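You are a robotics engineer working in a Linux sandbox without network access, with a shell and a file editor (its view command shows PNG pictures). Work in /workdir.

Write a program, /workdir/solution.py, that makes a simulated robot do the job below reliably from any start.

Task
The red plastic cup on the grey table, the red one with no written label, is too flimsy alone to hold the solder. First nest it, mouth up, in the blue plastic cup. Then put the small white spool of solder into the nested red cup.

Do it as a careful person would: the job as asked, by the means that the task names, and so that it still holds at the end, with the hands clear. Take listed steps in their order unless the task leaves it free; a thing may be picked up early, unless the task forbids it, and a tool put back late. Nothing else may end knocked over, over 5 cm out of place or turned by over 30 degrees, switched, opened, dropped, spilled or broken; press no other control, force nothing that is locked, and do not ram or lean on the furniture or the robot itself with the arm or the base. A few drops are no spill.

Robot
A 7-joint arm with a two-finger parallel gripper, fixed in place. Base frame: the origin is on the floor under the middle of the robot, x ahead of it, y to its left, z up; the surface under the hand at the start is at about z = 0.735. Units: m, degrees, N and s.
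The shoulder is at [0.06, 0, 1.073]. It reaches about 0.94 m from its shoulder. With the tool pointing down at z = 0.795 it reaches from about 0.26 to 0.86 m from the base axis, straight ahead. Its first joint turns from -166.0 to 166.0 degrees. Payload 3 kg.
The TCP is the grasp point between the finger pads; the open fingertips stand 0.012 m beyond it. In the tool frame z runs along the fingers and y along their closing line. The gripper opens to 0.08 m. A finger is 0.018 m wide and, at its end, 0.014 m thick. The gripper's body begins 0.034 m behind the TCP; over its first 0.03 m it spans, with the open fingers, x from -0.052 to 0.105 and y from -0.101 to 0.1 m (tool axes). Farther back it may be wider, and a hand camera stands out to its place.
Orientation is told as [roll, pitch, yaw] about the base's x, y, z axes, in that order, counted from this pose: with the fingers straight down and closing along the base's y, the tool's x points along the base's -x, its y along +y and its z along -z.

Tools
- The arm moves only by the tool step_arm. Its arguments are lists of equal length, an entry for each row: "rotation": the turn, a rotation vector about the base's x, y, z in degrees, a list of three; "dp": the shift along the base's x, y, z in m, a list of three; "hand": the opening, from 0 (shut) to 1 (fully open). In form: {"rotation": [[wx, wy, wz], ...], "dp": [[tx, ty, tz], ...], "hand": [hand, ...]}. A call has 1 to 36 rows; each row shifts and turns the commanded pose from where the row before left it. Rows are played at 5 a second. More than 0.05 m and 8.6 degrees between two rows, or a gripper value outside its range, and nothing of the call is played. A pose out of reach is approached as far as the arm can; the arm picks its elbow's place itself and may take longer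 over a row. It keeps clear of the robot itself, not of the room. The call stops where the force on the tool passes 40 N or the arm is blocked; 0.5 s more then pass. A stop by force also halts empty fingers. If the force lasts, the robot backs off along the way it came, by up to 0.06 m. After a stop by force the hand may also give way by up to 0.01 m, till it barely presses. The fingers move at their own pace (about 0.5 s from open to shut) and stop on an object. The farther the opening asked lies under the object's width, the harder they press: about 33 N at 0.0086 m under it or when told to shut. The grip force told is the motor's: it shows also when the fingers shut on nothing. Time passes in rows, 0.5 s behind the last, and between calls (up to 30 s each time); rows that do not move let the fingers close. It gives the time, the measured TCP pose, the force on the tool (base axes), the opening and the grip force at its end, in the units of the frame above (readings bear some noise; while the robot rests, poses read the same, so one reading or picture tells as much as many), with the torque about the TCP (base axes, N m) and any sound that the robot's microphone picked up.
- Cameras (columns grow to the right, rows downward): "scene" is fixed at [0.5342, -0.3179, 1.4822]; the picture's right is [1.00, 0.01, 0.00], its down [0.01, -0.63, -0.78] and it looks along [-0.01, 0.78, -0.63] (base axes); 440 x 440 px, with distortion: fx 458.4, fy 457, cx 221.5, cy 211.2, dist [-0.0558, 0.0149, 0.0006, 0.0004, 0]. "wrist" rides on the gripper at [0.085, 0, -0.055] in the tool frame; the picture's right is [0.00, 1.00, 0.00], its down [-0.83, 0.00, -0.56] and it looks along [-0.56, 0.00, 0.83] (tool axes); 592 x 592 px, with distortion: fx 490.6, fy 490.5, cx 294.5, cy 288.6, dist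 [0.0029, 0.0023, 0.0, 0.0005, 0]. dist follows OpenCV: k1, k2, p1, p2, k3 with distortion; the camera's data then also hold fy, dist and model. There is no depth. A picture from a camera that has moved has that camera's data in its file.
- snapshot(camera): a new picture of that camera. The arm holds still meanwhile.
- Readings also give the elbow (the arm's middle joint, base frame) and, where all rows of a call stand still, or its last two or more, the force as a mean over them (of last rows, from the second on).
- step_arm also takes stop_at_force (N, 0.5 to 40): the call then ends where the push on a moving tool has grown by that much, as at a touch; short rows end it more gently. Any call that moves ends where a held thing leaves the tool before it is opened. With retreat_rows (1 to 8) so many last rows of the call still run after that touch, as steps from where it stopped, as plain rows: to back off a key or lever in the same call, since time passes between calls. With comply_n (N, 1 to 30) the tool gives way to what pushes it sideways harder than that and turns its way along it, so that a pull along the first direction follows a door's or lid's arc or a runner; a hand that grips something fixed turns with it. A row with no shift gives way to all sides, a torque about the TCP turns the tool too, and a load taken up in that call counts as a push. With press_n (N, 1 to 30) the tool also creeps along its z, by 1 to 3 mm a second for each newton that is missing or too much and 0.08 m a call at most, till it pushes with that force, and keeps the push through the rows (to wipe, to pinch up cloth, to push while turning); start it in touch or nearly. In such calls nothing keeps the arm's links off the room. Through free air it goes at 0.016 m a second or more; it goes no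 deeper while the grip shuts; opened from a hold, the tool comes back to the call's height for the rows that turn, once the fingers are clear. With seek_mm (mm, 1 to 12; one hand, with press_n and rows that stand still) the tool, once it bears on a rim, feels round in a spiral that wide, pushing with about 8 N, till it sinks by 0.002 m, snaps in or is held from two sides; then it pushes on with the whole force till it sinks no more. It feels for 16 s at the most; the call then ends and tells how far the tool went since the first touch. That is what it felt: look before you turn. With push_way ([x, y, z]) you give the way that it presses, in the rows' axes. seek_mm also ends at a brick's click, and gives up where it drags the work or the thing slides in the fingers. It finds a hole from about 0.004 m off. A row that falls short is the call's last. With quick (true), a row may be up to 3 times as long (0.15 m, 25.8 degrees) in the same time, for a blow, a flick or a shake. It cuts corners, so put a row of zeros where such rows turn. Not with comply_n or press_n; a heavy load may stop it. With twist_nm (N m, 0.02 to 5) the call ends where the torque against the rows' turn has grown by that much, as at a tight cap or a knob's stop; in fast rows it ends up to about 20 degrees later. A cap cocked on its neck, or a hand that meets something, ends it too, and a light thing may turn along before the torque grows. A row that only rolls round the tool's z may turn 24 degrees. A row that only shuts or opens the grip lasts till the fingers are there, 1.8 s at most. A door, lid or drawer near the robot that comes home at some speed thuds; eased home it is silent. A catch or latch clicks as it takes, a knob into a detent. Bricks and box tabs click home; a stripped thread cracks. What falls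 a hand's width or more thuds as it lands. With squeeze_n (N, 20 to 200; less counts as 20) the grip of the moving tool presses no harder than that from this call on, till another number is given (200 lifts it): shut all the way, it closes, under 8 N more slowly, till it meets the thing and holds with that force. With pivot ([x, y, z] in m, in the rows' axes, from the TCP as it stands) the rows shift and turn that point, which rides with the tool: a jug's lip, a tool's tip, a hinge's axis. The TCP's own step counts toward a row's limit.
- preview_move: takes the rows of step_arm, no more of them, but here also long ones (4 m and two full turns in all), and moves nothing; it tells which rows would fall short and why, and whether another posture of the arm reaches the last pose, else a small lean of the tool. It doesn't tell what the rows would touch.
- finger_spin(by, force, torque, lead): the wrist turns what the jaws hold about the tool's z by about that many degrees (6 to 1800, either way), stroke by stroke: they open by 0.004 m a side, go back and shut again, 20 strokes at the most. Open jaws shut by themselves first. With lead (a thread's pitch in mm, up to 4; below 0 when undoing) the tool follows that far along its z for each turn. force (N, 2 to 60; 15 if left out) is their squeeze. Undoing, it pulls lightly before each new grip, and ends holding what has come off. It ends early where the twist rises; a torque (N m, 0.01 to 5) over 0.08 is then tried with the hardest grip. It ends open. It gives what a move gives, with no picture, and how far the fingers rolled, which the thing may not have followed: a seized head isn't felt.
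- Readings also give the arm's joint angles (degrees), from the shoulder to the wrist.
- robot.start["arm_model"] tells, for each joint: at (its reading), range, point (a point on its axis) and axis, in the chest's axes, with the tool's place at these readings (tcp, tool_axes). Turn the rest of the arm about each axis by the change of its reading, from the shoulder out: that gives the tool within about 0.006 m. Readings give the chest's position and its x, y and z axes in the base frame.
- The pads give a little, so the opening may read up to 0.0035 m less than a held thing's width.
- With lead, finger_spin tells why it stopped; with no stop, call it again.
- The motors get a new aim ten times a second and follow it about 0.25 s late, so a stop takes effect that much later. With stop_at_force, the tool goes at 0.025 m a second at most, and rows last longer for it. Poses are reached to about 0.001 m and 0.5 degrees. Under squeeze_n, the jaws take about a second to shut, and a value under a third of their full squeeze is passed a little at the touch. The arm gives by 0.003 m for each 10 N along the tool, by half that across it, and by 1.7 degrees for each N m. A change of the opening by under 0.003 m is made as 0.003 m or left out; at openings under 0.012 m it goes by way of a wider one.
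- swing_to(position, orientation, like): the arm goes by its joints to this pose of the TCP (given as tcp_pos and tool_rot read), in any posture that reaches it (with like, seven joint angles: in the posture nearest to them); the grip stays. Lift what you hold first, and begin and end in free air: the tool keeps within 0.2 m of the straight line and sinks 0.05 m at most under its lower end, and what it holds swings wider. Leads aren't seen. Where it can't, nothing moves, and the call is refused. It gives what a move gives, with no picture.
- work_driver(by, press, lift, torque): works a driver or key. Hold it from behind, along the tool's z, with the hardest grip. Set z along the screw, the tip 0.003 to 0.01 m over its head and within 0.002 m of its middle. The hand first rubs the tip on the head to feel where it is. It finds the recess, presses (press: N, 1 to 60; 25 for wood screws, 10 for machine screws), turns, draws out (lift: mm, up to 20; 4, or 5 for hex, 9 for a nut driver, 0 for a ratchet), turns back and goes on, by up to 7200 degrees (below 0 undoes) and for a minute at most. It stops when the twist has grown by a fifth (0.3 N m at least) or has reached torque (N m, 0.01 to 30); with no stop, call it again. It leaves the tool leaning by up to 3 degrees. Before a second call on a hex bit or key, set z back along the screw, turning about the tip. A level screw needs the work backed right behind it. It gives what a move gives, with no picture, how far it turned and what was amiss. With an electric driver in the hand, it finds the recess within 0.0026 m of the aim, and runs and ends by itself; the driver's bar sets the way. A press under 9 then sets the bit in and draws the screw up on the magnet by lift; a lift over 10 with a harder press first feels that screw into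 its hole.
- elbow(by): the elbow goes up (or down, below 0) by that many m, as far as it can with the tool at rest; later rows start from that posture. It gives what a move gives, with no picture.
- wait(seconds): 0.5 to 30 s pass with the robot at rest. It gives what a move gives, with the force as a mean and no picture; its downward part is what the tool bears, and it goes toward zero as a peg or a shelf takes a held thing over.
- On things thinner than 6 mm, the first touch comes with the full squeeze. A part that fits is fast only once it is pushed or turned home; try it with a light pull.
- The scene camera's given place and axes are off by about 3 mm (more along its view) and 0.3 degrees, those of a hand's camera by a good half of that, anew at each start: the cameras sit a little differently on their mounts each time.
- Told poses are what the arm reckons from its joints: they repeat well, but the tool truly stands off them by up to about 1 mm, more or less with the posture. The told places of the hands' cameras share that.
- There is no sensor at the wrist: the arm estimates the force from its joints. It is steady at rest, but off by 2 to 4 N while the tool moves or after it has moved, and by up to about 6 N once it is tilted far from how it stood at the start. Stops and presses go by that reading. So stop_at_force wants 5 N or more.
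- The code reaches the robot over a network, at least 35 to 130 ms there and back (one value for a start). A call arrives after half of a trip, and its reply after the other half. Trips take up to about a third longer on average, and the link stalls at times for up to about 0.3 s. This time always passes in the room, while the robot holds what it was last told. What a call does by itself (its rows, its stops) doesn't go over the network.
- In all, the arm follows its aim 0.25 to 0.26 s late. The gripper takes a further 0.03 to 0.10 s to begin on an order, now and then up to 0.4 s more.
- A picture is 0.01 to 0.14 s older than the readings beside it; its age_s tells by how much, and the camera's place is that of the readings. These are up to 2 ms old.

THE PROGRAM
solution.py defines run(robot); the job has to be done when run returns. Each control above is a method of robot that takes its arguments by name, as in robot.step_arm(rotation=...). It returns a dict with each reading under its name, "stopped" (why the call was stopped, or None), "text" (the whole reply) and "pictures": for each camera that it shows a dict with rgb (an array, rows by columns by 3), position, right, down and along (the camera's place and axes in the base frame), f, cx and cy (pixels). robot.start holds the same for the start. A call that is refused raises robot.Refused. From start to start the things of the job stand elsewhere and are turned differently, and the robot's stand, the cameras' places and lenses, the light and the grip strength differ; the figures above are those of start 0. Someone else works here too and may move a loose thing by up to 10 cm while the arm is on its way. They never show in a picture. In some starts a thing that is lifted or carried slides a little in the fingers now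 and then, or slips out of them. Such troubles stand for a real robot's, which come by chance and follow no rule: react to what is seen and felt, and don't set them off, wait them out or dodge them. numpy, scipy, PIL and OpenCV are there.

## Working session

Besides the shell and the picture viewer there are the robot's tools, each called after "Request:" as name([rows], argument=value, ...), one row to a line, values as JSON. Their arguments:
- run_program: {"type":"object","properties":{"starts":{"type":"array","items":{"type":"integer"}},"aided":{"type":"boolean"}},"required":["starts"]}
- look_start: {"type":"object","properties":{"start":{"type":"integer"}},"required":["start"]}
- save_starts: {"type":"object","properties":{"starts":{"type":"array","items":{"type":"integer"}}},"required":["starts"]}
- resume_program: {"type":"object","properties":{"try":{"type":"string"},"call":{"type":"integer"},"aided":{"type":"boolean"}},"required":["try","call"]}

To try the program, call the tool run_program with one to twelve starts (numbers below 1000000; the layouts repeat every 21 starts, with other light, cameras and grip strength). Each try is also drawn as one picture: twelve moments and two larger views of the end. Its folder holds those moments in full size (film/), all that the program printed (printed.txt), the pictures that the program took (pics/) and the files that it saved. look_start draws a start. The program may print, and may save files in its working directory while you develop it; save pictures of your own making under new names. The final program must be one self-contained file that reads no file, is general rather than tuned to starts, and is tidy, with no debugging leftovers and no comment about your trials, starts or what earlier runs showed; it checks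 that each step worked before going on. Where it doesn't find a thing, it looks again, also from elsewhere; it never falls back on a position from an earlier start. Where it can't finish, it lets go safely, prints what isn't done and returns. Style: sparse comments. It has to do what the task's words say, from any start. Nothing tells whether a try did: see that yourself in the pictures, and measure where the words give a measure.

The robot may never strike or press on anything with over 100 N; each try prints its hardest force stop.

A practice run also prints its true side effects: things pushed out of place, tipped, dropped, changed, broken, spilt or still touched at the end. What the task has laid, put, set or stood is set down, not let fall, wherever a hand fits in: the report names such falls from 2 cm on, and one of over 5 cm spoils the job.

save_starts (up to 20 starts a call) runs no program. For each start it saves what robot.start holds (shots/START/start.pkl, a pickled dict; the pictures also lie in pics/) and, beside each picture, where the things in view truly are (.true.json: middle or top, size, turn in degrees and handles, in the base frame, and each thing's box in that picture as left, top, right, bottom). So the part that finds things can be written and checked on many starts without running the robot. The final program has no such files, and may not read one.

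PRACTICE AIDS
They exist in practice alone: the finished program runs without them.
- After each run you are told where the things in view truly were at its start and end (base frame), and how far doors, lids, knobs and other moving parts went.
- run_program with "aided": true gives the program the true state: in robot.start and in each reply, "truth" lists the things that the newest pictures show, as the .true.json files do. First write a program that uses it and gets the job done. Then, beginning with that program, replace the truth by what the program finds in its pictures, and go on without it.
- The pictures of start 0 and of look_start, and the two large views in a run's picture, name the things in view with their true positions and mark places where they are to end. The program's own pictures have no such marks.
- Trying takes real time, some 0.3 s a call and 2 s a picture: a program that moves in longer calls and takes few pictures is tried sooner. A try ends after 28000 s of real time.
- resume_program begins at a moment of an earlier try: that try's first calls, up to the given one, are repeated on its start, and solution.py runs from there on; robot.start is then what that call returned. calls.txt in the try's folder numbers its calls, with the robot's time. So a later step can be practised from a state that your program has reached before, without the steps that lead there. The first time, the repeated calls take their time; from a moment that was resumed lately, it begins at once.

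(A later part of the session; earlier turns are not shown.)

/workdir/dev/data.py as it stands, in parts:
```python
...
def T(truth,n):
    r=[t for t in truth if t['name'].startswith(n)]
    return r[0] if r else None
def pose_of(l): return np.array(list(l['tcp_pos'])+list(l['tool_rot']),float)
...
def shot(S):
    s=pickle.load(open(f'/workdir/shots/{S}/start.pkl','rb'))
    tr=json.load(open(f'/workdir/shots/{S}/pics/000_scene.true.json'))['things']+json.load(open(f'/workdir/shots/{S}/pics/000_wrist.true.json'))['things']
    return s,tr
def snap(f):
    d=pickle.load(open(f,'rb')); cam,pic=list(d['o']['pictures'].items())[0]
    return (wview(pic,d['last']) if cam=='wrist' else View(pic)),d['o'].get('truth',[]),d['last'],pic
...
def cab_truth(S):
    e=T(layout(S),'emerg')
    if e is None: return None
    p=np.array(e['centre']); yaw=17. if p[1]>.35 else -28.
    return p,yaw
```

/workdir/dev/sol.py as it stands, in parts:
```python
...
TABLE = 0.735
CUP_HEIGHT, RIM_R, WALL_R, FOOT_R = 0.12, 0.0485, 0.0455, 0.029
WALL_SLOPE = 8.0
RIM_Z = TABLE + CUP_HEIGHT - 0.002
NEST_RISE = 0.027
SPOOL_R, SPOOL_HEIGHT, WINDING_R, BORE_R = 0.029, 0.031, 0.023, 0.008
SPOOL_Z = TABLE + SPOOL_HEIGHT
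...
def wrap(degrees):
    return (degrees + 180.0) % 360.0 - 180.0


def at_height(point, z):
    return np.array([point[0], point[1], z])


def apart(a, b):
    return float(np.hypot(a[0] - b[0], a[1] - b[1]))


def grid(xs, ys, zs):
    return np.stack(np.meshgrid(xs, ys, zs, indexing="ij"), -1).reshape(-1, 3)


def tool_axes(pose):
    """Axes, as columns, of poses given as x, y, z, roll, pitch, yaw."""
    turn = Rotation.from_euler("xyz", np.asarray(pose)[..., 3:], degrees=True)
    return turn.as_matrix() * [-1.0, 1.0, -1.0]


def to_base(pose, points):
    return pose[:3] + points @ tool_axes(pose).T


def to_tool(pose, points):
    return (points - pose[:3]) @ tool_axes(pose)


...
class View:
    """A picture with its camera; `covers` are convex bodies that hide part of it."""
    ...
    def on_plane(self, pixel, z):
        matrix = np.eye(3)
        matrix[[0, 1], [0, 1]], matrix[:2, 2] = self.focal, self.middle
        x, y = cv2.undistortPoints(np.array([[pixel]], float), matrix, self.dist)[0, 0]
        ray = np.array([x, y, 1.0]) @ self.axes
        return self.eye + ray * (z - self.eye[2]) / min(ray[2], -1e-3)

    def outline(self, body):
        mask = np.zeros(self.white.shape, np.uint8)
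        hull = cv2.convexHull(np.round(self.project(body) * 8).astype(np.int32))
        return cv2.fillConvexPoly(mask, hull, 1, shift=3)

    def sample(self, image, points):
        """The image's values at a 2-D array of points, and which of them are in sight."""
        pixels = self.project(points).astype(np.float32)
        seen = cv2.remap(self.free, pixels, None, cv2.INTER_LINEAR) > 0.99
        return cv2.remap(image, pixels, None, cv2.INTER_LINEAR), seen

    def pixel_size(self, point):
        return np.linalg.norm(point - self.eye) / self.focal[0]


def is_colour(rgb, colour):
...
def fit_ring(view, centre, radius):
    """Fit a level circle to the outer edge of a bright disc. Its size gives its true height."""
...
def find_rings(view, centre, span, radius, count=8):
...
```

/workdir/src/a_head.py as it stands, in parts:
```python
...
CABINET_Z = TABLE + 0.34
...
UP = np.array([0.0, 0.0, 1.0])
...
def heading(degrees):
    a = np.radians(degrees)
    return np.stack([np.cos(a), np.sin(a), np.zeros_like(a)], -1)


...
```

View /workdir/pics/m.png

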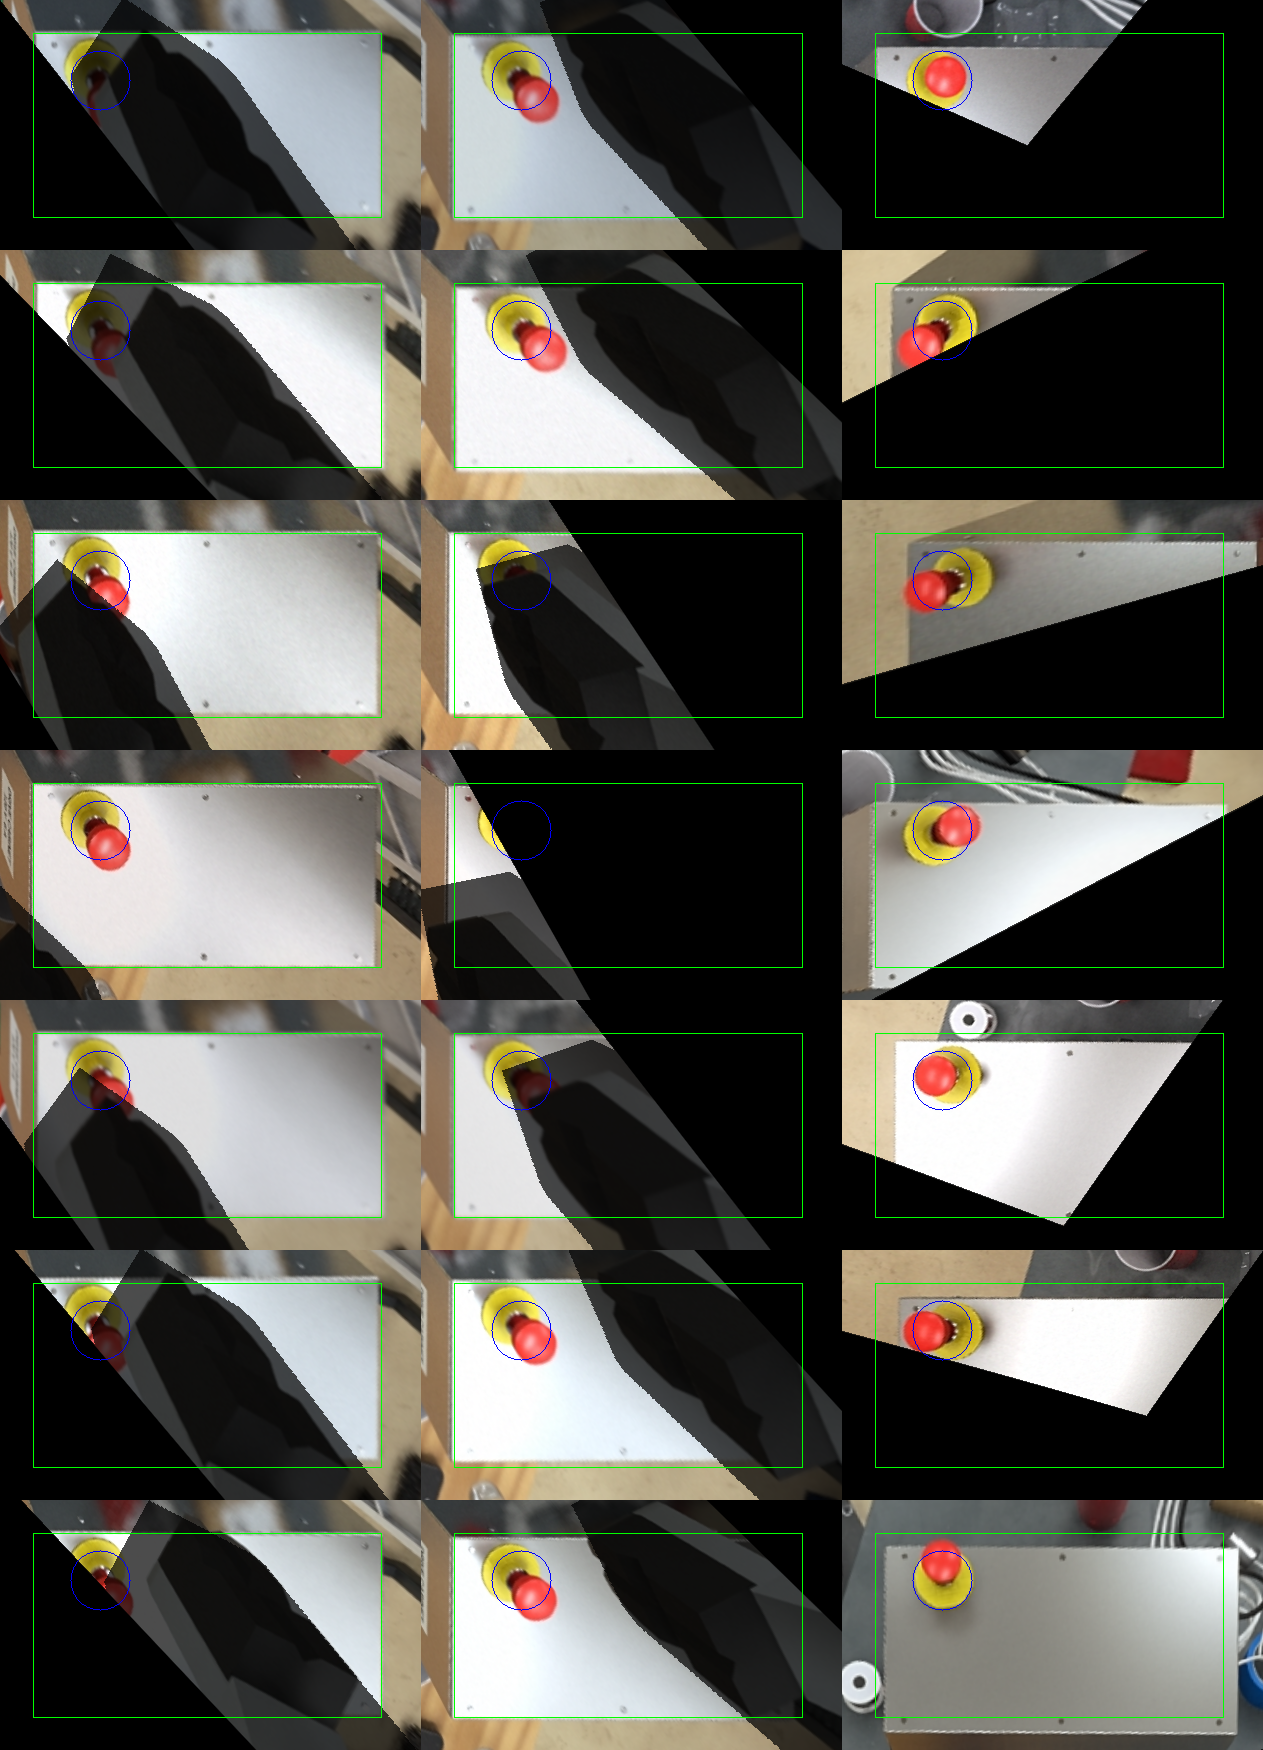

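```bash
cd /workdir/dev && cat > t5.py <<'E'
from data import *
V=[]
for d in sorted(glob.glob('../runs/009*')):
    ct=cab_truth(int(d.split('start')[1]))
    if ct is None: continue
    for k in (1,2,3): V.append((snap(d+'/snap%02d.pkl'%k)[0],ct))
for S in range(40):
    ct=cab_truth(S)
    if ct: V.append((View(shot(S)[0]['pictures']['scene']),ct))
for z in (1.05,1.055,1.06,1.065,1.07):
    gx=[];gy=[];Y=[]
    xs=np.arange(-.08,.19,.001); ys=np.arange(-.1,.34,.001)
    for v,(cc,yaw) in V:
        Rz=Rotation.from_euler('z',yaw,degrees=True).as_matrix()
        P=grid(xs,ys,[0.]).reshape(len(xs),len(ys),3)@Rz.T+at_height(cc,z)
        im,seen=v.sample(v.rgb,P); w=im.min(2); w[~seen]=np.nan
        gx.append(np.abs(np.gradient(w,axis=0))); gy.append(np.abs(np.gradient(w,axis=1)))
        y=is_colour(im,'yellow')&seen; y[140:]=0; y[:,160:]=0
        if y.sum()>1500:
            (a,b),r=cv2.minEnclosingCircle(np.argwhere(y).astype(np.float32)); Y.append((a-80,b-100,r))
    gx=np.nanmean(np.nanmean(gx,0)[:,150:370],1); gy=np.nanmean(np.nanmean(gy,0)[120:210],0)
    Y=np.array(Y)
    print(z,'x0 %.3f %.1f x1 %.3f %.1f y0 %.3f %.1f y1 %.3f %.1f'%(xs[gx[:100].argmax()],gx[:100].max(),xs[150+gx[150:].argmax()],gx[150:].max(),ys[gy[:100].argmax()],gy[:100].max(),ys[300+gy[300:].argmax()],gy[300:].max()),np.median(Y,0).round(1),np.median(abs(Y-np.median(Y,0)),0).round(1),len(Y))
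E
python3 t5.py 2>&1 | grep -v -i -e warn -e nanmean
```

```text
1.05 x0 -0.024 6.9 x1 0.171 8.8 y0 -0.052 8.7 y1 0.310 6.2 [10.2 -2.1 31. ] [ 4.1 10.1  0.8] 34
1.055 x0 -0.028 9.9 x1 0.164 8.6 y0 -0.056 9.6 y1 0.302 9.7 [ 6.4 -2.2 30.8] [3.3 5.6 1. ] 30
1.06 x0 -0.033 15.4 x1 0.157 8.5 y0 -0.061 11.7 y1 0.300 10.6 [ 2.8 -0.2 30.6] [2.1 2.4 1.1] 30
1.065 x0 -0.034 13.9 x1 0.150 13.5 y0 -0.062 12.7 y1 0.298 9.6 [-0.5  0.  30.3] [2.7 3.3 1.1] 29
1.07 x0 -0.032 10.9 x1 0.151 8.6 y0 -0.066 10.9 y1 0.296 6.3 [-4.2  0.2 30.1] [3.5 6.  1.2] 29
```

```bash
cd /workdir && sed -i 's/^CABINET_Z = .*/CABINET_Z = TABLE + 0.328/; s/^SPOOL_Z = .*/SPOOL_Z = TABLE + SPOOL_HEIGHT - 0.0015/' src/a_head.py && cat > src/c_find.py <<'E'


class Cabinet:
    """The drive cabinet, in a frame that has the emergency stop at its origin."""
    TOP = np.array([[-0.034, -0.062], [0.152, -0.062], [0.152, 0.299], [-0.034, 0.299]])
    LOW = np.array([-0.042, -0.076, 0.0])
    HIGH = np.array([0.170, 0.313, CABINET_Z + 0.004])

    def __init__(self, x, y, yaw):
        self.origin = np.array([x, y, 0.0])
        self.axes = np.array([heading(yaw), heading(yaw + 90.0), UP])

    def distance(self, points):
        local = (points - self.origin) @ self.axes.T
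        out = np.maximum(self.LOW - local, local - self.HIGH)
        box = np.linalg.norm(np.maximum(out, 0), axis=-1) + np.minimum(out.max(-1), 0)
        return np.minimum(box, post_distance(points, self.origin, 0.035, CABINET_Z + 0.055))

    def hides(self, eye, point):
        return self.distance(np.linspace(eye, point, 120)).min() < -0.012

    def edge_score(self, views, gap):
        """Contrast across the edges of the top face, over all views."""
        ends = np.roll(self.TOP, -1, 0)
        along = (ends - self.TOP) / np.linalg.norm(ends - self.TOP, axis=1, keepdims=True)
        line = np.linspace(self.TOP, ends, 24)[1:-1]
        across = gap * along[:, ::-1] * [1, -1]
        local = np.stack([line - across, line + across]).reshape(2, -1, 2)
        points = self.origin + local @ self.axes[:2] + CABINET_Z * UP
        total, number = 0.0, 0
        for view in views:
            rgb, seen = view.sample(view.rgb, points)
            contrast = abs(rgb[0] - rgb[1]).max(-1) / (rgb.max((0, 2)) + 30)
            plain = is_colour(rgb[0], "grey") & (rgb[0].min(-1) > 60)
            both = seen.all(0)
            total += np.where(plain, np.minimum(contrast, 0.25), -0.05)[both].sum()
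            number += both.sum()
        return total / (number + 60)


def post_distance(points, centre, radius, top):
    side = np.linalg.norm(points[..., :2] - centre[:2], axis=-1) - radius
    above = points[..., 2] - top
    inside = np.minimum(np.maximum(side, above), 0)
    return np.hypot(np.maximum(side, 0), np.maximum(above, 0)) + inside


def blobs(mask, least):
    count, labels, stats, _ = cv2.connectedComponentsWithStats(mask.astype(np.uint8))
    return [labels == i for i in range(1, count) if stats[i, cv2.CC_STAT_AREA] >= least]


def stop_buttons(view):
    """Centres of yellow collars with a red cap, taken to lie on the cabinet's top."""
    red = is_colour(view.rgb, "red")
    for blob in blobs(is_colour(view.rgb, "yellow") & (view.free > 0), 60):
        border = cv2.dilate(blob.astype(np.uint8), np.ones((7, 7), np.uint8)) > 0
        if (border & red).sum() < 20:
            continue
        hull = cv2.convexHull(np.argwhere(blob)[:, ::-1].astype(np.float32))[:, 0]
        flat = np.array([view.on_plane(pixel, CABINET_Z)[:2] for pixel in hull], np.float32)
        centre, radius = cv2.minEnclosingCircle(flat * 1000)
        if 22 < radius < 38:
            yield np.array(centre) / 1000


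def find_cabinet(views):
    best, best_score = None, 0.07
    for button in [b for view in views for b in stop_buttons(view)]:
        yaw = max(np.arange(0.0, 360.0, 2.0),
                  key=lambda a: Cabinet(*button, a).edge_score(views, 0.012))
        guess = np.array([*button, yaw])
        for gap in (0.01, 0.005):
            fit = minimize(lambda v: -Cabinet(*v).edge_score(views, gap), guess,
                           method="Nelder-Mead", options={
                               "initial_simplex": guess + np.eye(4, 3) * [0.004, 0.004, 1.5],
                               "maxfev": 80})
            guess = fit.x
        if -fit.fun > best_score:
            best, best_score = Cabinet(*guess), -fit.fun
            best.score = best_score
    return best
E
cd dev && cat > t6.py <<'E'
from data import *
import time
def rep(tag,views,S):
    t0=time.time(); c=find_cabinet(views); ct=cab_truth(S)
    nb=sum(len(list(stop_buttons(v))) for v in views)
    if c is None: print(tag,'none',nb,ct); return
    yaw=np.degrees(np.arctan2(c.axes[0,1],c.axes[0,0]))
    print(tag,nb,c.origin[:2].round(3),'%.1f'%yaw,'score %.3f'%c.score,ct and ((c.origin-ct[0])[:2]*1e3).round(0),'%.1fs'%(time.time()-t0))
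for d in sorted(glob.glob('../runs/009*')):
    S=int(d.split('start')[1]); vs=[snap(d+'/snap%02d.pkl'%k)[0] for k in range(4)]
    rep(d,vs,S); rep('   wrist only',vs[:3],S)
for S in range(0,21):
    rep(S,[View(shot(S)[0]['pictures']['scene'])],S)
E
python3 t6.py
```

```text
../runs/009_start42 2 [0.803 0.077] -28.5 score 0.151 [-1. -2.] 0.3s
   wrist only 1 [0.803 0.077] -28.4 score 0.142 [-1. -2.] 0.2s
../runs/009_start43 3 [0.463 0.627] 16.3 score 0.156 [1. 2.] 0.5s
   wrist only 2 [0.461 0.63 ] 16.3 score 0.155 [-1.  5.] 0.3s
../runs/009_start44 2 [0.511 0.57 ] 16.8 score 0.144 [-1. -5.] 0.3s
   wrist only 1 [0.509 0.569] 16.4 score 0.150 [-3. -6.] 0.2s
../runs/009_start46 2 [0.461 0.573] 15.6 score 0.160 [-1. -2.] 0.3s
   wrist only 1 [0.461 0.571] 16.1 score 0.142 [-1. -4.] 0.2s
../runs/009_start48 2 [0.768 0.12 ] -28.6 score 0.164 [-0.  5.] 0.3s
   wrist only 1 [0.766 0.118] -29.0 score 0.152 [-2.  3.] 0.2s
../runs/009_start49 2 [0.506 0.624] 15.5 score 0.148 None 0.3s
   wrist only 1 [0.509 0.619] 16.6 score 0.133 None 0.2s
../runs/009_start53 3 [0.509 0.571] 16.8 score 0.153 [-3. -4.] 0.5s
   wrist only 2 [0.507 0.57 ] 16.3 score 0.147 [-5. -5.] 0.3s
../runs/009_start57 3 [0.765 0.116] -28.4 score 0.172 [-3.  1.] 0.5s
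   wrist only 2 [0.766 0.115] -28.9 score 0.145 [-2.  0.] 0.3s
0 1 [0.807 0.073] 60.7 score 0.071 [ 3. -6.] 0.1s
1 none 0 (array([0.462, 0.625, 1.09 ]), 17.0)
2 none 1 (array([0.512, 0.575, 1.09 ]), 17.0)
3 1 [0.445 0.634] 175.1 score 0.077 None 0.1s
4 1 [0.458 0.578] 15.4 score 0.083 [-4.  3.] 0.1s
5 1 [0.449 0.624] 16.0 score 0.103 [-13.  -1.] 0.1s
6 1 [0.768 0.12 ] -29.0 score 0.096 [0. 5.] 0.1s
7 1 [0.512 0.634] 16.9 score 0.115 None 0.1s
8 1 [0.735 0.155] -28.3 score 0.091 [2. 5.] 0.1s
9 none 1 (array([0.768, 0.044, 1.09 ]), -28.0)
10 none 1 (array([0.768, 0.115, 1.09 ]), -28.0)
11 1 [0.498 0.581] 16.5 score 0.095 [-14.   6.] 0.1s
12 1 [0.464 0.617] 17.7 score 0.108 [ 2. -8.] 0.1s
13 1 [0.464 0.681] 16.9 score 0.076 [2. 6.] 0.1s
14 1 [0.764 0.112] -28.1 score 0.094 [-4. -3.] 0.0s
15 1 [0.766 0.119] -27.7 score 0.109 [-2.  4.] 0.1s
16 none 1 None
17 none 0 None
18 1 [0.523 0.628] 18.3 score 0.096 [11.  3.] 0.1s
19 1 [0.51  0.569] 179.3 score 0.078 None 0.1s
20 none 1 None
```

```bash
cd /workdir && sed -i '/best.score = best_score/d; s/best, best_score = None, 0.07/best, best_score = None, 0.1/' src/c_find.py && cat > src/d_things.py <<'E'


def cylinder(top, axis, height, top_r, foot_r):
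    """Points on both ends of a cone that hangs down its axis from `top`."""
    ways = Rotation.align_vectors([axis], [UP])[0].apply(heading(np.arange(0.0, 360.0, 15.0)))
    return np.vstack([top + ways * top_r, top - axis * height + ways * foot_r])


def disc(centre, radii):
    return centre + heading(np.arange(0.0, 360.0, 10.0))[:, None] * np.array(radii)[:, None]


def wall_share(view, rim, colour):
    """How much of a cup's visible outer wall has this colour; None if too little shows."""
    depth = np.linspace(0.015, 0.11, 14)[:, None]
    points = disc(rim, WALL_R - depth[:, 0] * np.tan(np.radians(WALL_SLOPE))) - depth * UP
    ray = view.eye - points
    crossing = points + ray * depth / ray[..., 2:]
    beside_rim = np.linalg.norm(crossing - rim, axis=-1) > RIM_R + 0.002 + view.pixel_size(rim)
    outward = (points - rim) * [1, 1, 0]
    facing = (outward * ray).sum(-1) / np.linalg.norm(outward, axis=-1) > 0.18 * ray[..., 2]
    rgb, seen = view.sample(view.rgb, points)
    use = seen & beside_rim & facing
    return is_colour(rgb[use], colour).mean() if use.sum() >= 20 else None


def on_grey_table(view, point):
    rgb, seen = view.sample(view.rgb, disc(at_height(point, TABLE), [0.05, 0.07, 0.09]))
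    rgb = rgb[seen]
    rgb = rgb[~(is_colour(rgb, "blue") | is_colour(rgb, "red") & (rgb[:, 0] > 2 * rgb[:, 1]))]
    return len(rgb) < 10 or is_colour(rgb, "grey").mean() > 0.55


def looks_like_spool(view, top):
    rgb, seen = view.sample(view.rgb, disc(top, [0.002, 0.004, 0.014, 0.02, 0.025, 0.05]))
    if seen[:, 2:5].mean() < 0.4 or not seen[:, :2].any():
        return False
    bore, face, around = (rgb[:, part][seen[:, part]] for part in np.split(np.arange(6), [2, 5]))
    level = np.median(face.min(-1))
    return (is_colour(face, "grey").mean() > 0.8 and np.percentile(face.min(-1), 15) > 0.7 * level
            and np.percentile(bore.min(-1), 30) < 0.75 * level
            and np.median(around.min(-1)) < 0.8 * level)


def tape_bearing(view, rim):
    """The direction of the dark tape that breaks the red cup's white rim, if it is in sight."""
    angles = np.arange(0.0, 360.0, 2.0)
    radii = np.linspace(RIM_R - 0.0035, RIM_R, 6)
    white, seen = view.sample(view.white, rim + heading(angles)[:, None] * radii[:, None])
    seen = seen.all(1)
    level = gaussian_filter1d(np.where(seen, white.max(1), np.nan), 1.5, mode="wrap")
    if np.isnan(level).all() or np.nanmin(level) > 0.55 * np.nanmedian(level):
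        return None
    return angles[np.nanargmin(level)]


def spool_in_cup(view, rim):
    """An empty cup's bottom is dark; the spool makes it bright."""
    inside, seen = view.sample(view.white, disc(rim - 0.08 * UP, [0.008, 0.013, 0.018, 0.023]))
    bead, bead_seen = view.sample(view.white, disc(rim, [RIM_R - 0.002]))
    return np.percentile(inside[seen], 80) / np.median(bead[bead_seen])


def held_cup(view, pose, rim, axis):
    """Refit the rim's centre and the axis (tool frame) of the pinched cup to its red wall."""
    gain = np.where(is_colour(view.rgb, "red"), 1.0, -1.0) * view.free

    def placed(change):
        turn = Rotation.from_rotvec([change[0], change[1], 0.0], degrees=True)
        return turn.apply(rim) + change[2] * 0.001 * UP, turn.apply(axis)

    def wall(change):
        centre, way = placed(change)
        body = to_base(pose, cylinder(centre, way, CUP_HEIGHT - 0.002, WALL_R, FOOT_R))
        mouth = to_base(pose, cylinder(centre, way, 0.003, RIM_R, RIM_R))
        return gain[view.outline(body) > view.outline(mouth)]

    guess = np.array(max(([0.0, a, 0.0] for a in range(-48, 49, 6)), key=lambda c: wall(c).sum()))
    best = minimize(lambda c: -wall(c).sum(), guess, method="Nelder-Mead", options={
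        "initial_simplex": guess + 3 * np.eye(4, 3), "maxfev": 90}).x
    pixels = wall(best)
    if len(pixels) < 4000 or pixels.mean() < 0.5:
        return None
    return placed(best)
E
cd dev && cat > t7.py <<'E'
from data import *
import time
for d in sorted(glob.glob('../runs/008*')):
    out=[]
    v,tr,l,pic=snap(d+'/snap01.pkl'); side=-np.sign(l['tool_rot'][0])
    g=np.array([0,0,.844,-8*side,0,0]); rim=to_tool(g,np.array([0,-side*WALL_R,RIM_Z])); ax=UP@tool_axes(g)
    for k in (2,4,5):
        v,tr,l,pic=snap(d+'/snap%02d.pkl'%k); P=pose_of(l); t0=time.time()
        h=held_cup(v,P,rim,ax); t=T(tr,'tape')
        if h is None: out.append('None'); continue
        c=to_base(P,h[0]); a=tool_axes(P)@h[1]
        out.append('%s tilt %s (%s) foot %s'%(((h[0]-rim)*1e3).round(0),np.degrees(a[:2]).round(1),t['tilt'],((h[0]-.12*h[1]-rim+.12*ax)*1e3).round(0)))
    r=[]
    for k in (6,13,14):
        v,tr,l,pic=snap(d+'/snap%02d.pkl'%k); t=T(tr,'tape'); g=fit_ring(v,at_height(t['centre'],.88),RIM_R)
        r.append('%.2f/%s/%s'%(spool_in_cup(v,g.true_centre),(lambda x:x and round(x,2))(wall_share(v,g.true_centre-NEST_RISE*UP,'blue')),(lambda x: x is not None and int(wrap(x-t['yaw'])%360))(tape_bearing(v,g.centre))) if g else '-')
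    print(d[17:],' | '.join(out[:2]),r,'%.2f'%(time.time()-t0))
for d in sorted(glob.glob('../runs/009*')):
    out=[]
    for k in range(4):
        v,tr,l,pic=snap(d+'/snap%02d.pkl'%k)
        for g in find_rings(v,np.array([.4,.4,RIM_Z]),.6,RIM_R,12):
            n=[t['name'][0] for t in tr if apart(t['centre'],g.centre)<.02] or ['?']
            f=lambda x:'-' if x is None else '%.1f'%x
            out.append('%s:%s/%s/%d'%(n[0],f(wall_share(v,g.centre,'red')),f(wall_share(v,g.centre,'blue')),on_grey_table(v,g.centre)))
        for g in find_rings(v,np.array([.4,.4,SPOOL_Z]),.6,SPOOL_R,12):
            n=[t['name'][0] for t in tr if apart(t['centre'],g.centre)<.02] or ['?']
            out.append('%s:%d%d'%(n[0],looks_like_spool(v,g.centre),on_grey_table(v,g.centre)))
    print(d[17:],' '.join(out))
E
python3 t7.py 2>&1 | grep -v -i -e warn
```

```text
100 [-0. -0.  3.] tilt [ 1.  -0.6] (0) foot [2. 1. 2.] | [-0. -0.  4.] tilt [ 0.9 -0.7] (0) foot [2. 1. 4.] ['0.42/None/88', '0.93/1.0/False', '0.69/None/False'] 0.11
114 [-0. -0.  1.] tilt [ 0.9 -1.7] (0) foot [2. 3. 0.] | [-0. -0.  0.] tilt [ 1.  -1.2] (0) foot [1. 2. 0.] ['0.50/1.0/False', '0.91/1.0/False', '0.77/None/False'] 0.11
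121 [ 0. -0.  3.] tilt [-0. -2.] (0) foot [-1.  4.  3.] | [-0. -0.  4.] tilt [ 0.2 -2.2] (0) foot [0. 4. 3.] ['0.51/1.0/False', '0.91/1.0/199', '0.45/None/False'] 0.11
135 [ 0. -0.  3.] tilt [-0.  -1.7] (0) foot [-0.  4.  3.] | [-0. -0.  4.] tilt [ 0.2 -2. ] (0) foot [0. 4. 3.] ['0.44/1.0/False', '0.94/1.0/False', '0.70/None/False'] 0.11
16 [-0. -0.  5.] tilt [ 0.1 -1.7] (0) foot [1. 4. 4.] | [-0. -0.  6.] tilt [ 1.4 -2.4] (1) foot [3. 5. 5.] ['0.47/1.0/False', '0.87/1.0/201', '0.46/None/False'] 0.11
30 [ 0. -0.  1.] tilt [-0.2 -2.5] (0) foot [-1.  5.  0.] | [ 0. -0.  2.] tilt [ 0.  -2.3] (0) foot [-0.  5.  1.] ['0.50/1.0/False', '0.90/1.0/False', '0.66/None/False'] 0.11
37 [ 0. -0. -0.] tilt [-0.6 -2.7] (0) foot [-1.  6. -1.] | [ 0. -0.  0.] tilt [-1.7 -3.8] (0) foot [-3.  8. -1.] ['0.54/1.0/False', '0.80/1.0/False', '0.78/None/False'] 0.11
51 [-0. -0.  0.] tilt [ 0.1 -1.7] (0) foot [ 0.  4. -0.] | [-0. -0.  0.] tilt [ 0.2 -2.1] (0) foot [ 0.  5. -1.] ['0.54/1.0/False', '1.02/1.0/False', '0.60/None/False'] 0.11
58 [-0. -0.  0.] tilt [ 0. -2.] (0) foot [ 0.  4. -1.] | [-0. -0.  1.] tilt [ 0.2 -2.6] (0) foot [0. 5. 0.] ['0.49/1.0/False', '0.84/1.0/False', '0.73/None/False'] 0.11
72 [-0. -0.  2.] tilt [ 0.9 -0.8] (0) foot [2. 1. 2.] | [-0. -0.  3.] tilt [ 1.  -1.2] (0) foot [2. 2. 3.] ['0.58/1.0/False', '0.93/1.0/False', '0.74/None/False'] 0.11
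79 [ 0. -0.  2.] tilt [-0.1 -2.3] (0) foot [-0.  5.  1.] | [ 0. -0.  3.] tilt [-0.  -2.4] (0) foot [-0.  5.  2.] ['0.54/1.0/False', '0.97/1.0/False', '0.67/None/False'] 0.11
93 [-0. -0.  5.] tilt [ 0.4 -1.7] (0) foot [1. 4. 4.] | [-0. -0.  4.] tilt [ 0.1 -2.4] (0) foot [0. 5. 3.] ['0.47/1.0/False', '0.93/1.0/False', '0.70/None/False'] 0.10
42 b:0.0/1.0/1 t:1.0/0.0/1 b:0.0/1.0/1 s:11 ?:01 t:1.0/0.0/1 s:11 t:0.9/0.0/1 b:0.0/1.0/1 s:11 ?:01
43 t:1.0/0.0/1 b:0.0/1.0/1 s:11 t:1.0/0.0/1 b:0.0/1.0/1 s:11 t:1.0/0.0/1 ?:0.9/0.0/0 ?:0.7/0.0/0 s:11 t:1.0/0.0/1 b:0.0/1.0/1 ?:0.0/0.0/1 s:11 ?:01
44 b:0.0/1.0/1 t:1.0/0.0/1 b:0.0/1.0/1 s:11 ?:0.9/0.0/0 t:1.0/0.0/1 ?:0.7/0.0/0 s:11 t:1.0/0.0/1 b:0.0/1.0/1 s:11
46 t:1.0/0.0/1 b:0.0/1.0/1 t:1.0/0.0/1 b:0.0/1.0/1 s:11 ?:0.9/0.0/0 ?:0.9/0.0/0 b:0.0/1.0/1 s:11 b:0.0/0.9/1 t:0.8/0.0/1 s:11 ?:01
48 b:0.0/1.0/1 ?:01 t:1.0/0.0/1 b:0.0/1.0/1 s:11 t:1.0/0.0/1 s:11 t:1.0/0.0/1 b:0.0/1.0/1 s:11
49 b:0.0/1.0/1 t:1.0/0.0/1 t:1.0/0.0/1 b:0.0/0.9/1 s:11 ?:0.9/0.0/0 ?:0.8/0.0/0 s:11 t:1.0/0.0/1 b:0.0/1.0/1
53 b:-/-/1 ?:0.0/0.2/1 s:11 t:1.0/0.0/1 b:0.0/1.0/1 s:11 ?:0.9/0.0/0 t:1.0/0.0/1 s:11 t:0.8/0.0/1 b:0.0/0.9/1 s:11
57 b:0.0/1.0/1 t:1.0/0.0/1 b:0.0/1.0/1 t:1.0/0.0/1 s:11 s:11 t:0.9/0.0/1 b:0.0/0.9/1 s:11
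```

```bash
cd /workdir/dev && cat > t8.py <<'E'
from data import *
ims=[]
for s,k in ((16,6),(16,13),(16,14),(121,14),(51,6),(51,13),(51,14),(37,14)):
    v,tr,l,pic=snap(f'../runs/008_start{s}/snap{k:02d}.pkl'); print(s,k,l['tcp_pos'],T(tr,'tape')['centre'],T(tr,'sold'))
    ims.append(cv2.resize(pic['rgb'],(440,440)))
cv2.imwrite('../pics/m.png',np.vstack([np.hstack(ims[:4]),np.hstack(ims[4:])])[...,::-1])
E
python3 t8.py | cut -c1-170
```

```text
16 6 [0.3773, 0.5518, 0.9498] [0.374, 0.499, 0.823] {'name': 'solder spool', 'centre': [0.559, 0.123, 0.75], 'size': [0.058, 0.058, 0.031], 'yaw': 150.0, 'tilt': 0, 'foot
16 13 [0.3737, 0.4986, 0.8993] [0.374, 0.486, 0.822] {'name': 'solder spool', 'centre': [0.376, 0.487, 0.804], 'size': [0.058, 0.058, 0.031], 'yaw': 173.0, 'tilt': 92, 'f
16 14 [0.3742, 0.4995, 0.989] [0.374, 0.486, 0.822] {'name': 'solder spool', 'centre': [0.376, 0.487, 0.804], 'size': [0.058, 0.058, 0.031], 'yaw': 173.0, 'tilt': 92, 'fo
121 14 [0.3735, 0.4988, 0.9902] [0.374, 0.503, 0.822] {'name': 'solder spool', 'centre': [0.376, 0.505, 0.803], 'size': [0.058, 0.058, 0.031], 'yaw': -177.0, 'tilt': 91, 
51 6 [0.3345, 0.4941, 0.9498] [0.335, 0.44, 0.822] {'name': 'solder spool', 'centre': [0.5, 0.101, 0.75], 'size': [0.058, 0.058, 0.031], 'yaw': 58.0, 'tilt': 0, 'foot_top
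51 13 [0.3343, 0.4405, 0.8967] [0.335, 0.438, 0.82] {'name': 'solder spool', 'centre': [0.334, 0.44, 0.792], 'size': [0.058, 0.058, 0.031], 'yaw': 57.0, 'tilt': 4, 'foot_
51 14 [0.3354, 0.4397, 0.9898] [0.335, 0.438, 0.82] {'name': 'solder spool', 'centre': [0.334, 0.44, 0.792], 'size': [0.058, 0.058, 0.031], 'yaw': 57.0, 'tilt': 4, 'foot_
37 14 [0.3757, 0.4986, 0.9897] [0.376, 0.498, 0.822] {'name': 'solder spool', 'centre': [0.379, 0.499, 0.793], 'size': [0.058, 0.058, 0.031], 'yaw': 144.0, 'tilt': 8, 'fo
```

View /workdir/pics/m.png

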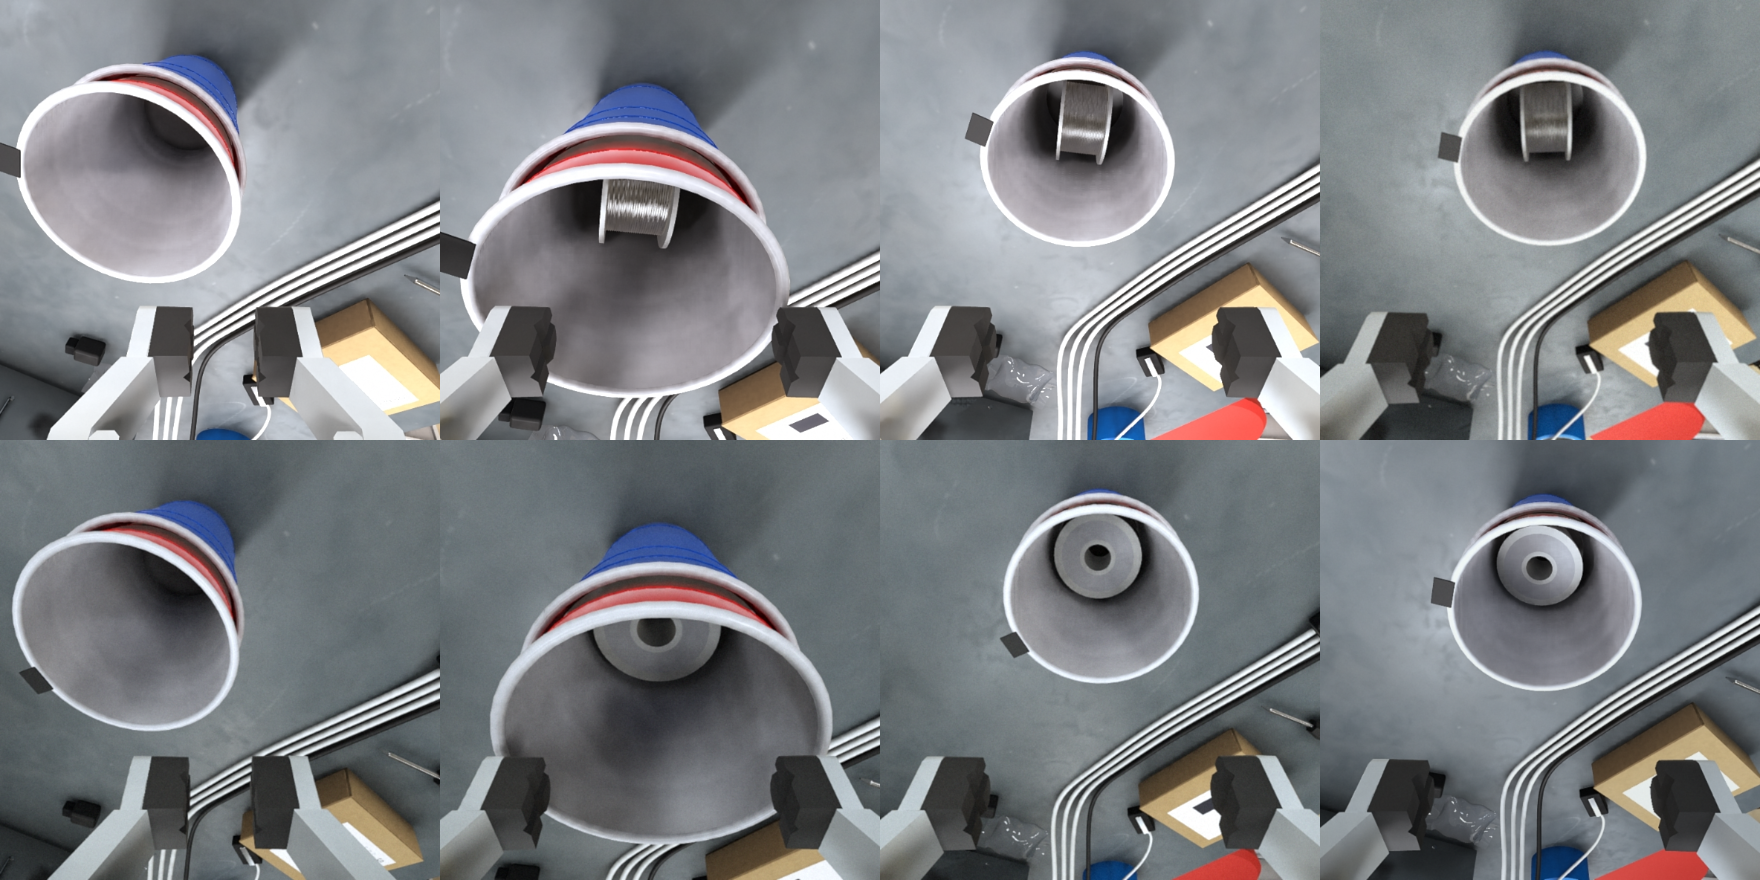

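```bash
cd /workdir && python3 - <<'E'
import re
p='src/d_things.py'; s=open(p).read()
a=s.index('def spool_in_cup'); b=s.index('def held_cup')
s=s[:a]+'''def cup_is_filled(view, rim):
    """An empty cup is smoothly shaded inside; a thing in it shows sharp edges."""
    smooth = cv2.GaussianBlur(view.white, (0, 0), 1.5)
    slope = np.hypot(*np.gradient(smooth))
    mouth = view.outline(disc(rim, [RIM_R - 0.01])[:, 0]) * view.free > 0
    return np.percentile(slope[mouth], 98) / np.median(smooth[mouth])


'''+s[b:]
s=s.replace("np.linspace(RIM_R - 0.0035, RIM_R, 6)","np.linspace(RIM_R - 0.0025, RIM_R - 0.0005, 5)").replace("white.max(1), np.nan","white.mean(1), np.nan")
s=s.replace("CUP_HEIGHT - 0.002, WALL_R, FOOT_R))","CUP_HEIGHT, WALL_R, FOOT_R - 0.002))")
open(p,'w').write(s)
E
cd dev && sed -i 's/spool_in_cup/cup_is_filled/; s/%.2f\/%s\/%s/%.3f\/%s\/%s/' t7.py && python3 - <<'E'
s=open('t7.py').read()
s=s[:s.index("for d in sorted(glob.glob('../runs/009*")]+'''
for d in sorted(glob.glob('../runs/009*')):
    out=[]
    for k in range(4):
        v,tr,l,pic=snap(d+'/snap%02d.pkl'%k); t=T(tr,'tape')
        g=t and fit_ring(v,at_height(t['centre'],RIM_Z),RIM_R)
        if g: x=tape_bearing(v,g.centre); out.append(x is not None and int((x-t['yaw'])%360))
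    print(d,out)
'''
open('t7.py','w').write(s)
E
python3 t7.py 2>&1 | grep -v -i -e warn
```

```text
100 [-0. -0.  3.] tilt [ 1.4 -0.8] (0) foot [3. 2. 3.] | [-0. -0.  5.] tilt [ 1.3 -1.2] (0) foot [2. 2. 4.] ['0.117/None/88', '0.051/1.0/194', '0.165/None/202'] 0.11
114 [-0. -0.  1.] tilt [ 1.4 -1.5] (0) foot [3. 3. 1.] | [-0. -0.  1.] tilt [ 1.4 -1.1] (0) foot [2. 2. 0.] ['0.019/1.0/False', '0.041/1.0/False', '0.180/None/False'] 0.11
121 [-0. -0.  4.] tilt [ 0.9 -1.8] (0) foot [1. 4. 3.] | [-0. -0.  5.] tilt [ 1.  -2.6] (0) foot [2. 5. 4.] ['0.019/1.0/202', '0.109/1.0/199', '0.189/None/203'] 0.11
135 [-0. -0.  4.] tilt [ 1.  -1.6] (0) foot [2. 3. 4.] | [-0. -0.  5.] tilt [ 1.1 -2.2] (0) foot [2. 5. 4.] ['0.017/1.0/200', '0.056/1.0/False', '0.173/None/201'] 0.11
16 [-0. -0.  5.] tilt [ 1.  -1.9] (0) foot [2. 4. 5.] | [-0. -0.  7.] tilt [ 2.2 -2.7] (1) foot [5. 6. 5.] ['0.018/1.0/201', '0.147/1.0/201', '0.197/None/201'] 0.11
30 [-0. -0.  2.] tilt [ 0.3 -2.6] (0) foot [0. 5. 1.] | [-0. -0.  2.] tilt [ 0.5 -2.6] (0) foot [1. 5. 1.] ['0.018/1.0/202', '0.040/1.0/False', '0.168/None/202'] 0.11
37 [ 0. -0.  1.] tilt [ 0.  -2.8] (0) foot [-0.  6. -0.] | [ 0. -0.  0.] tilt [-0.9 -3.6] (0) foot [-2.  7. -1.] ['0.019/1.0/False', '0.039/1.0/False', '0.163/None/203'] 0.11
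51 [-0. -0.  1.] tilt [ 1.2 -1.9] (0) foot [2. 4. 0.] | [-0. -0.  1.] tilt [ 1.2 -2.4] (0) foot [ 2.  5. -0.] ['0.018/1.0/False', '0.044/1.0/False', '0.171/None/202'] 0.11
58 [-0. -0.  1.] tilt [ 1.1 -1.9] (0) foot [2. 4. 0.] | [-0. -0.  2.] tilt [ 1.1 -2.7] (0) foot [2. 6. 1.] ['0.016/1.0/False', '0.034/1.0/False', '0.171/None/False'] 0.10
72 [-0. -0.  3.] tilt [ 1.8 -0.7] (0) foot [3. 1. 3.] | [-0. -0.  4.] tilt [ 2.1 -1.2] (0) foot [4. 2. 3.] ['0.017/1.0/201', '0.053/1.0/False', '0.161/None/202'] 0.10
79 [-0. -0.  3.] tilt [ 0.8 -2.2] (0) foot [1. 5. 2.] | [-0. -0.  4.] tilt [ 0.8 -2.6] (0) foot [2. 5. 3.] ['0.017/1.0/201', '0.045/1.0/196', '0.166/None/202'] 0.11
93 [-0. -0.  5.] tilt [ 1.  -1.8] (0) foot [2. 4. 5.] | [-0. -0.  5.] tilt [ 1.1 -2.9] (0) foot [2. 6. 4.] ['0.017/1.0/200', '0.055/1.0/False', '0.162/None/201'] 0.11
../runs/009_start42 [201, 201, False]
../runs/009_start43 [200, 200, 200, 202]
../runs/009_start44 [200, 206, 202]
../runs/009_start46 [200, 202, False]
../runs/009_start48 [201, 201, 203]
../runs/009_start49 [200, 200, False, 202]
../runs/009_start53 [200, 200, 200]
../runs/009_start57 [201, 201, 201]
```

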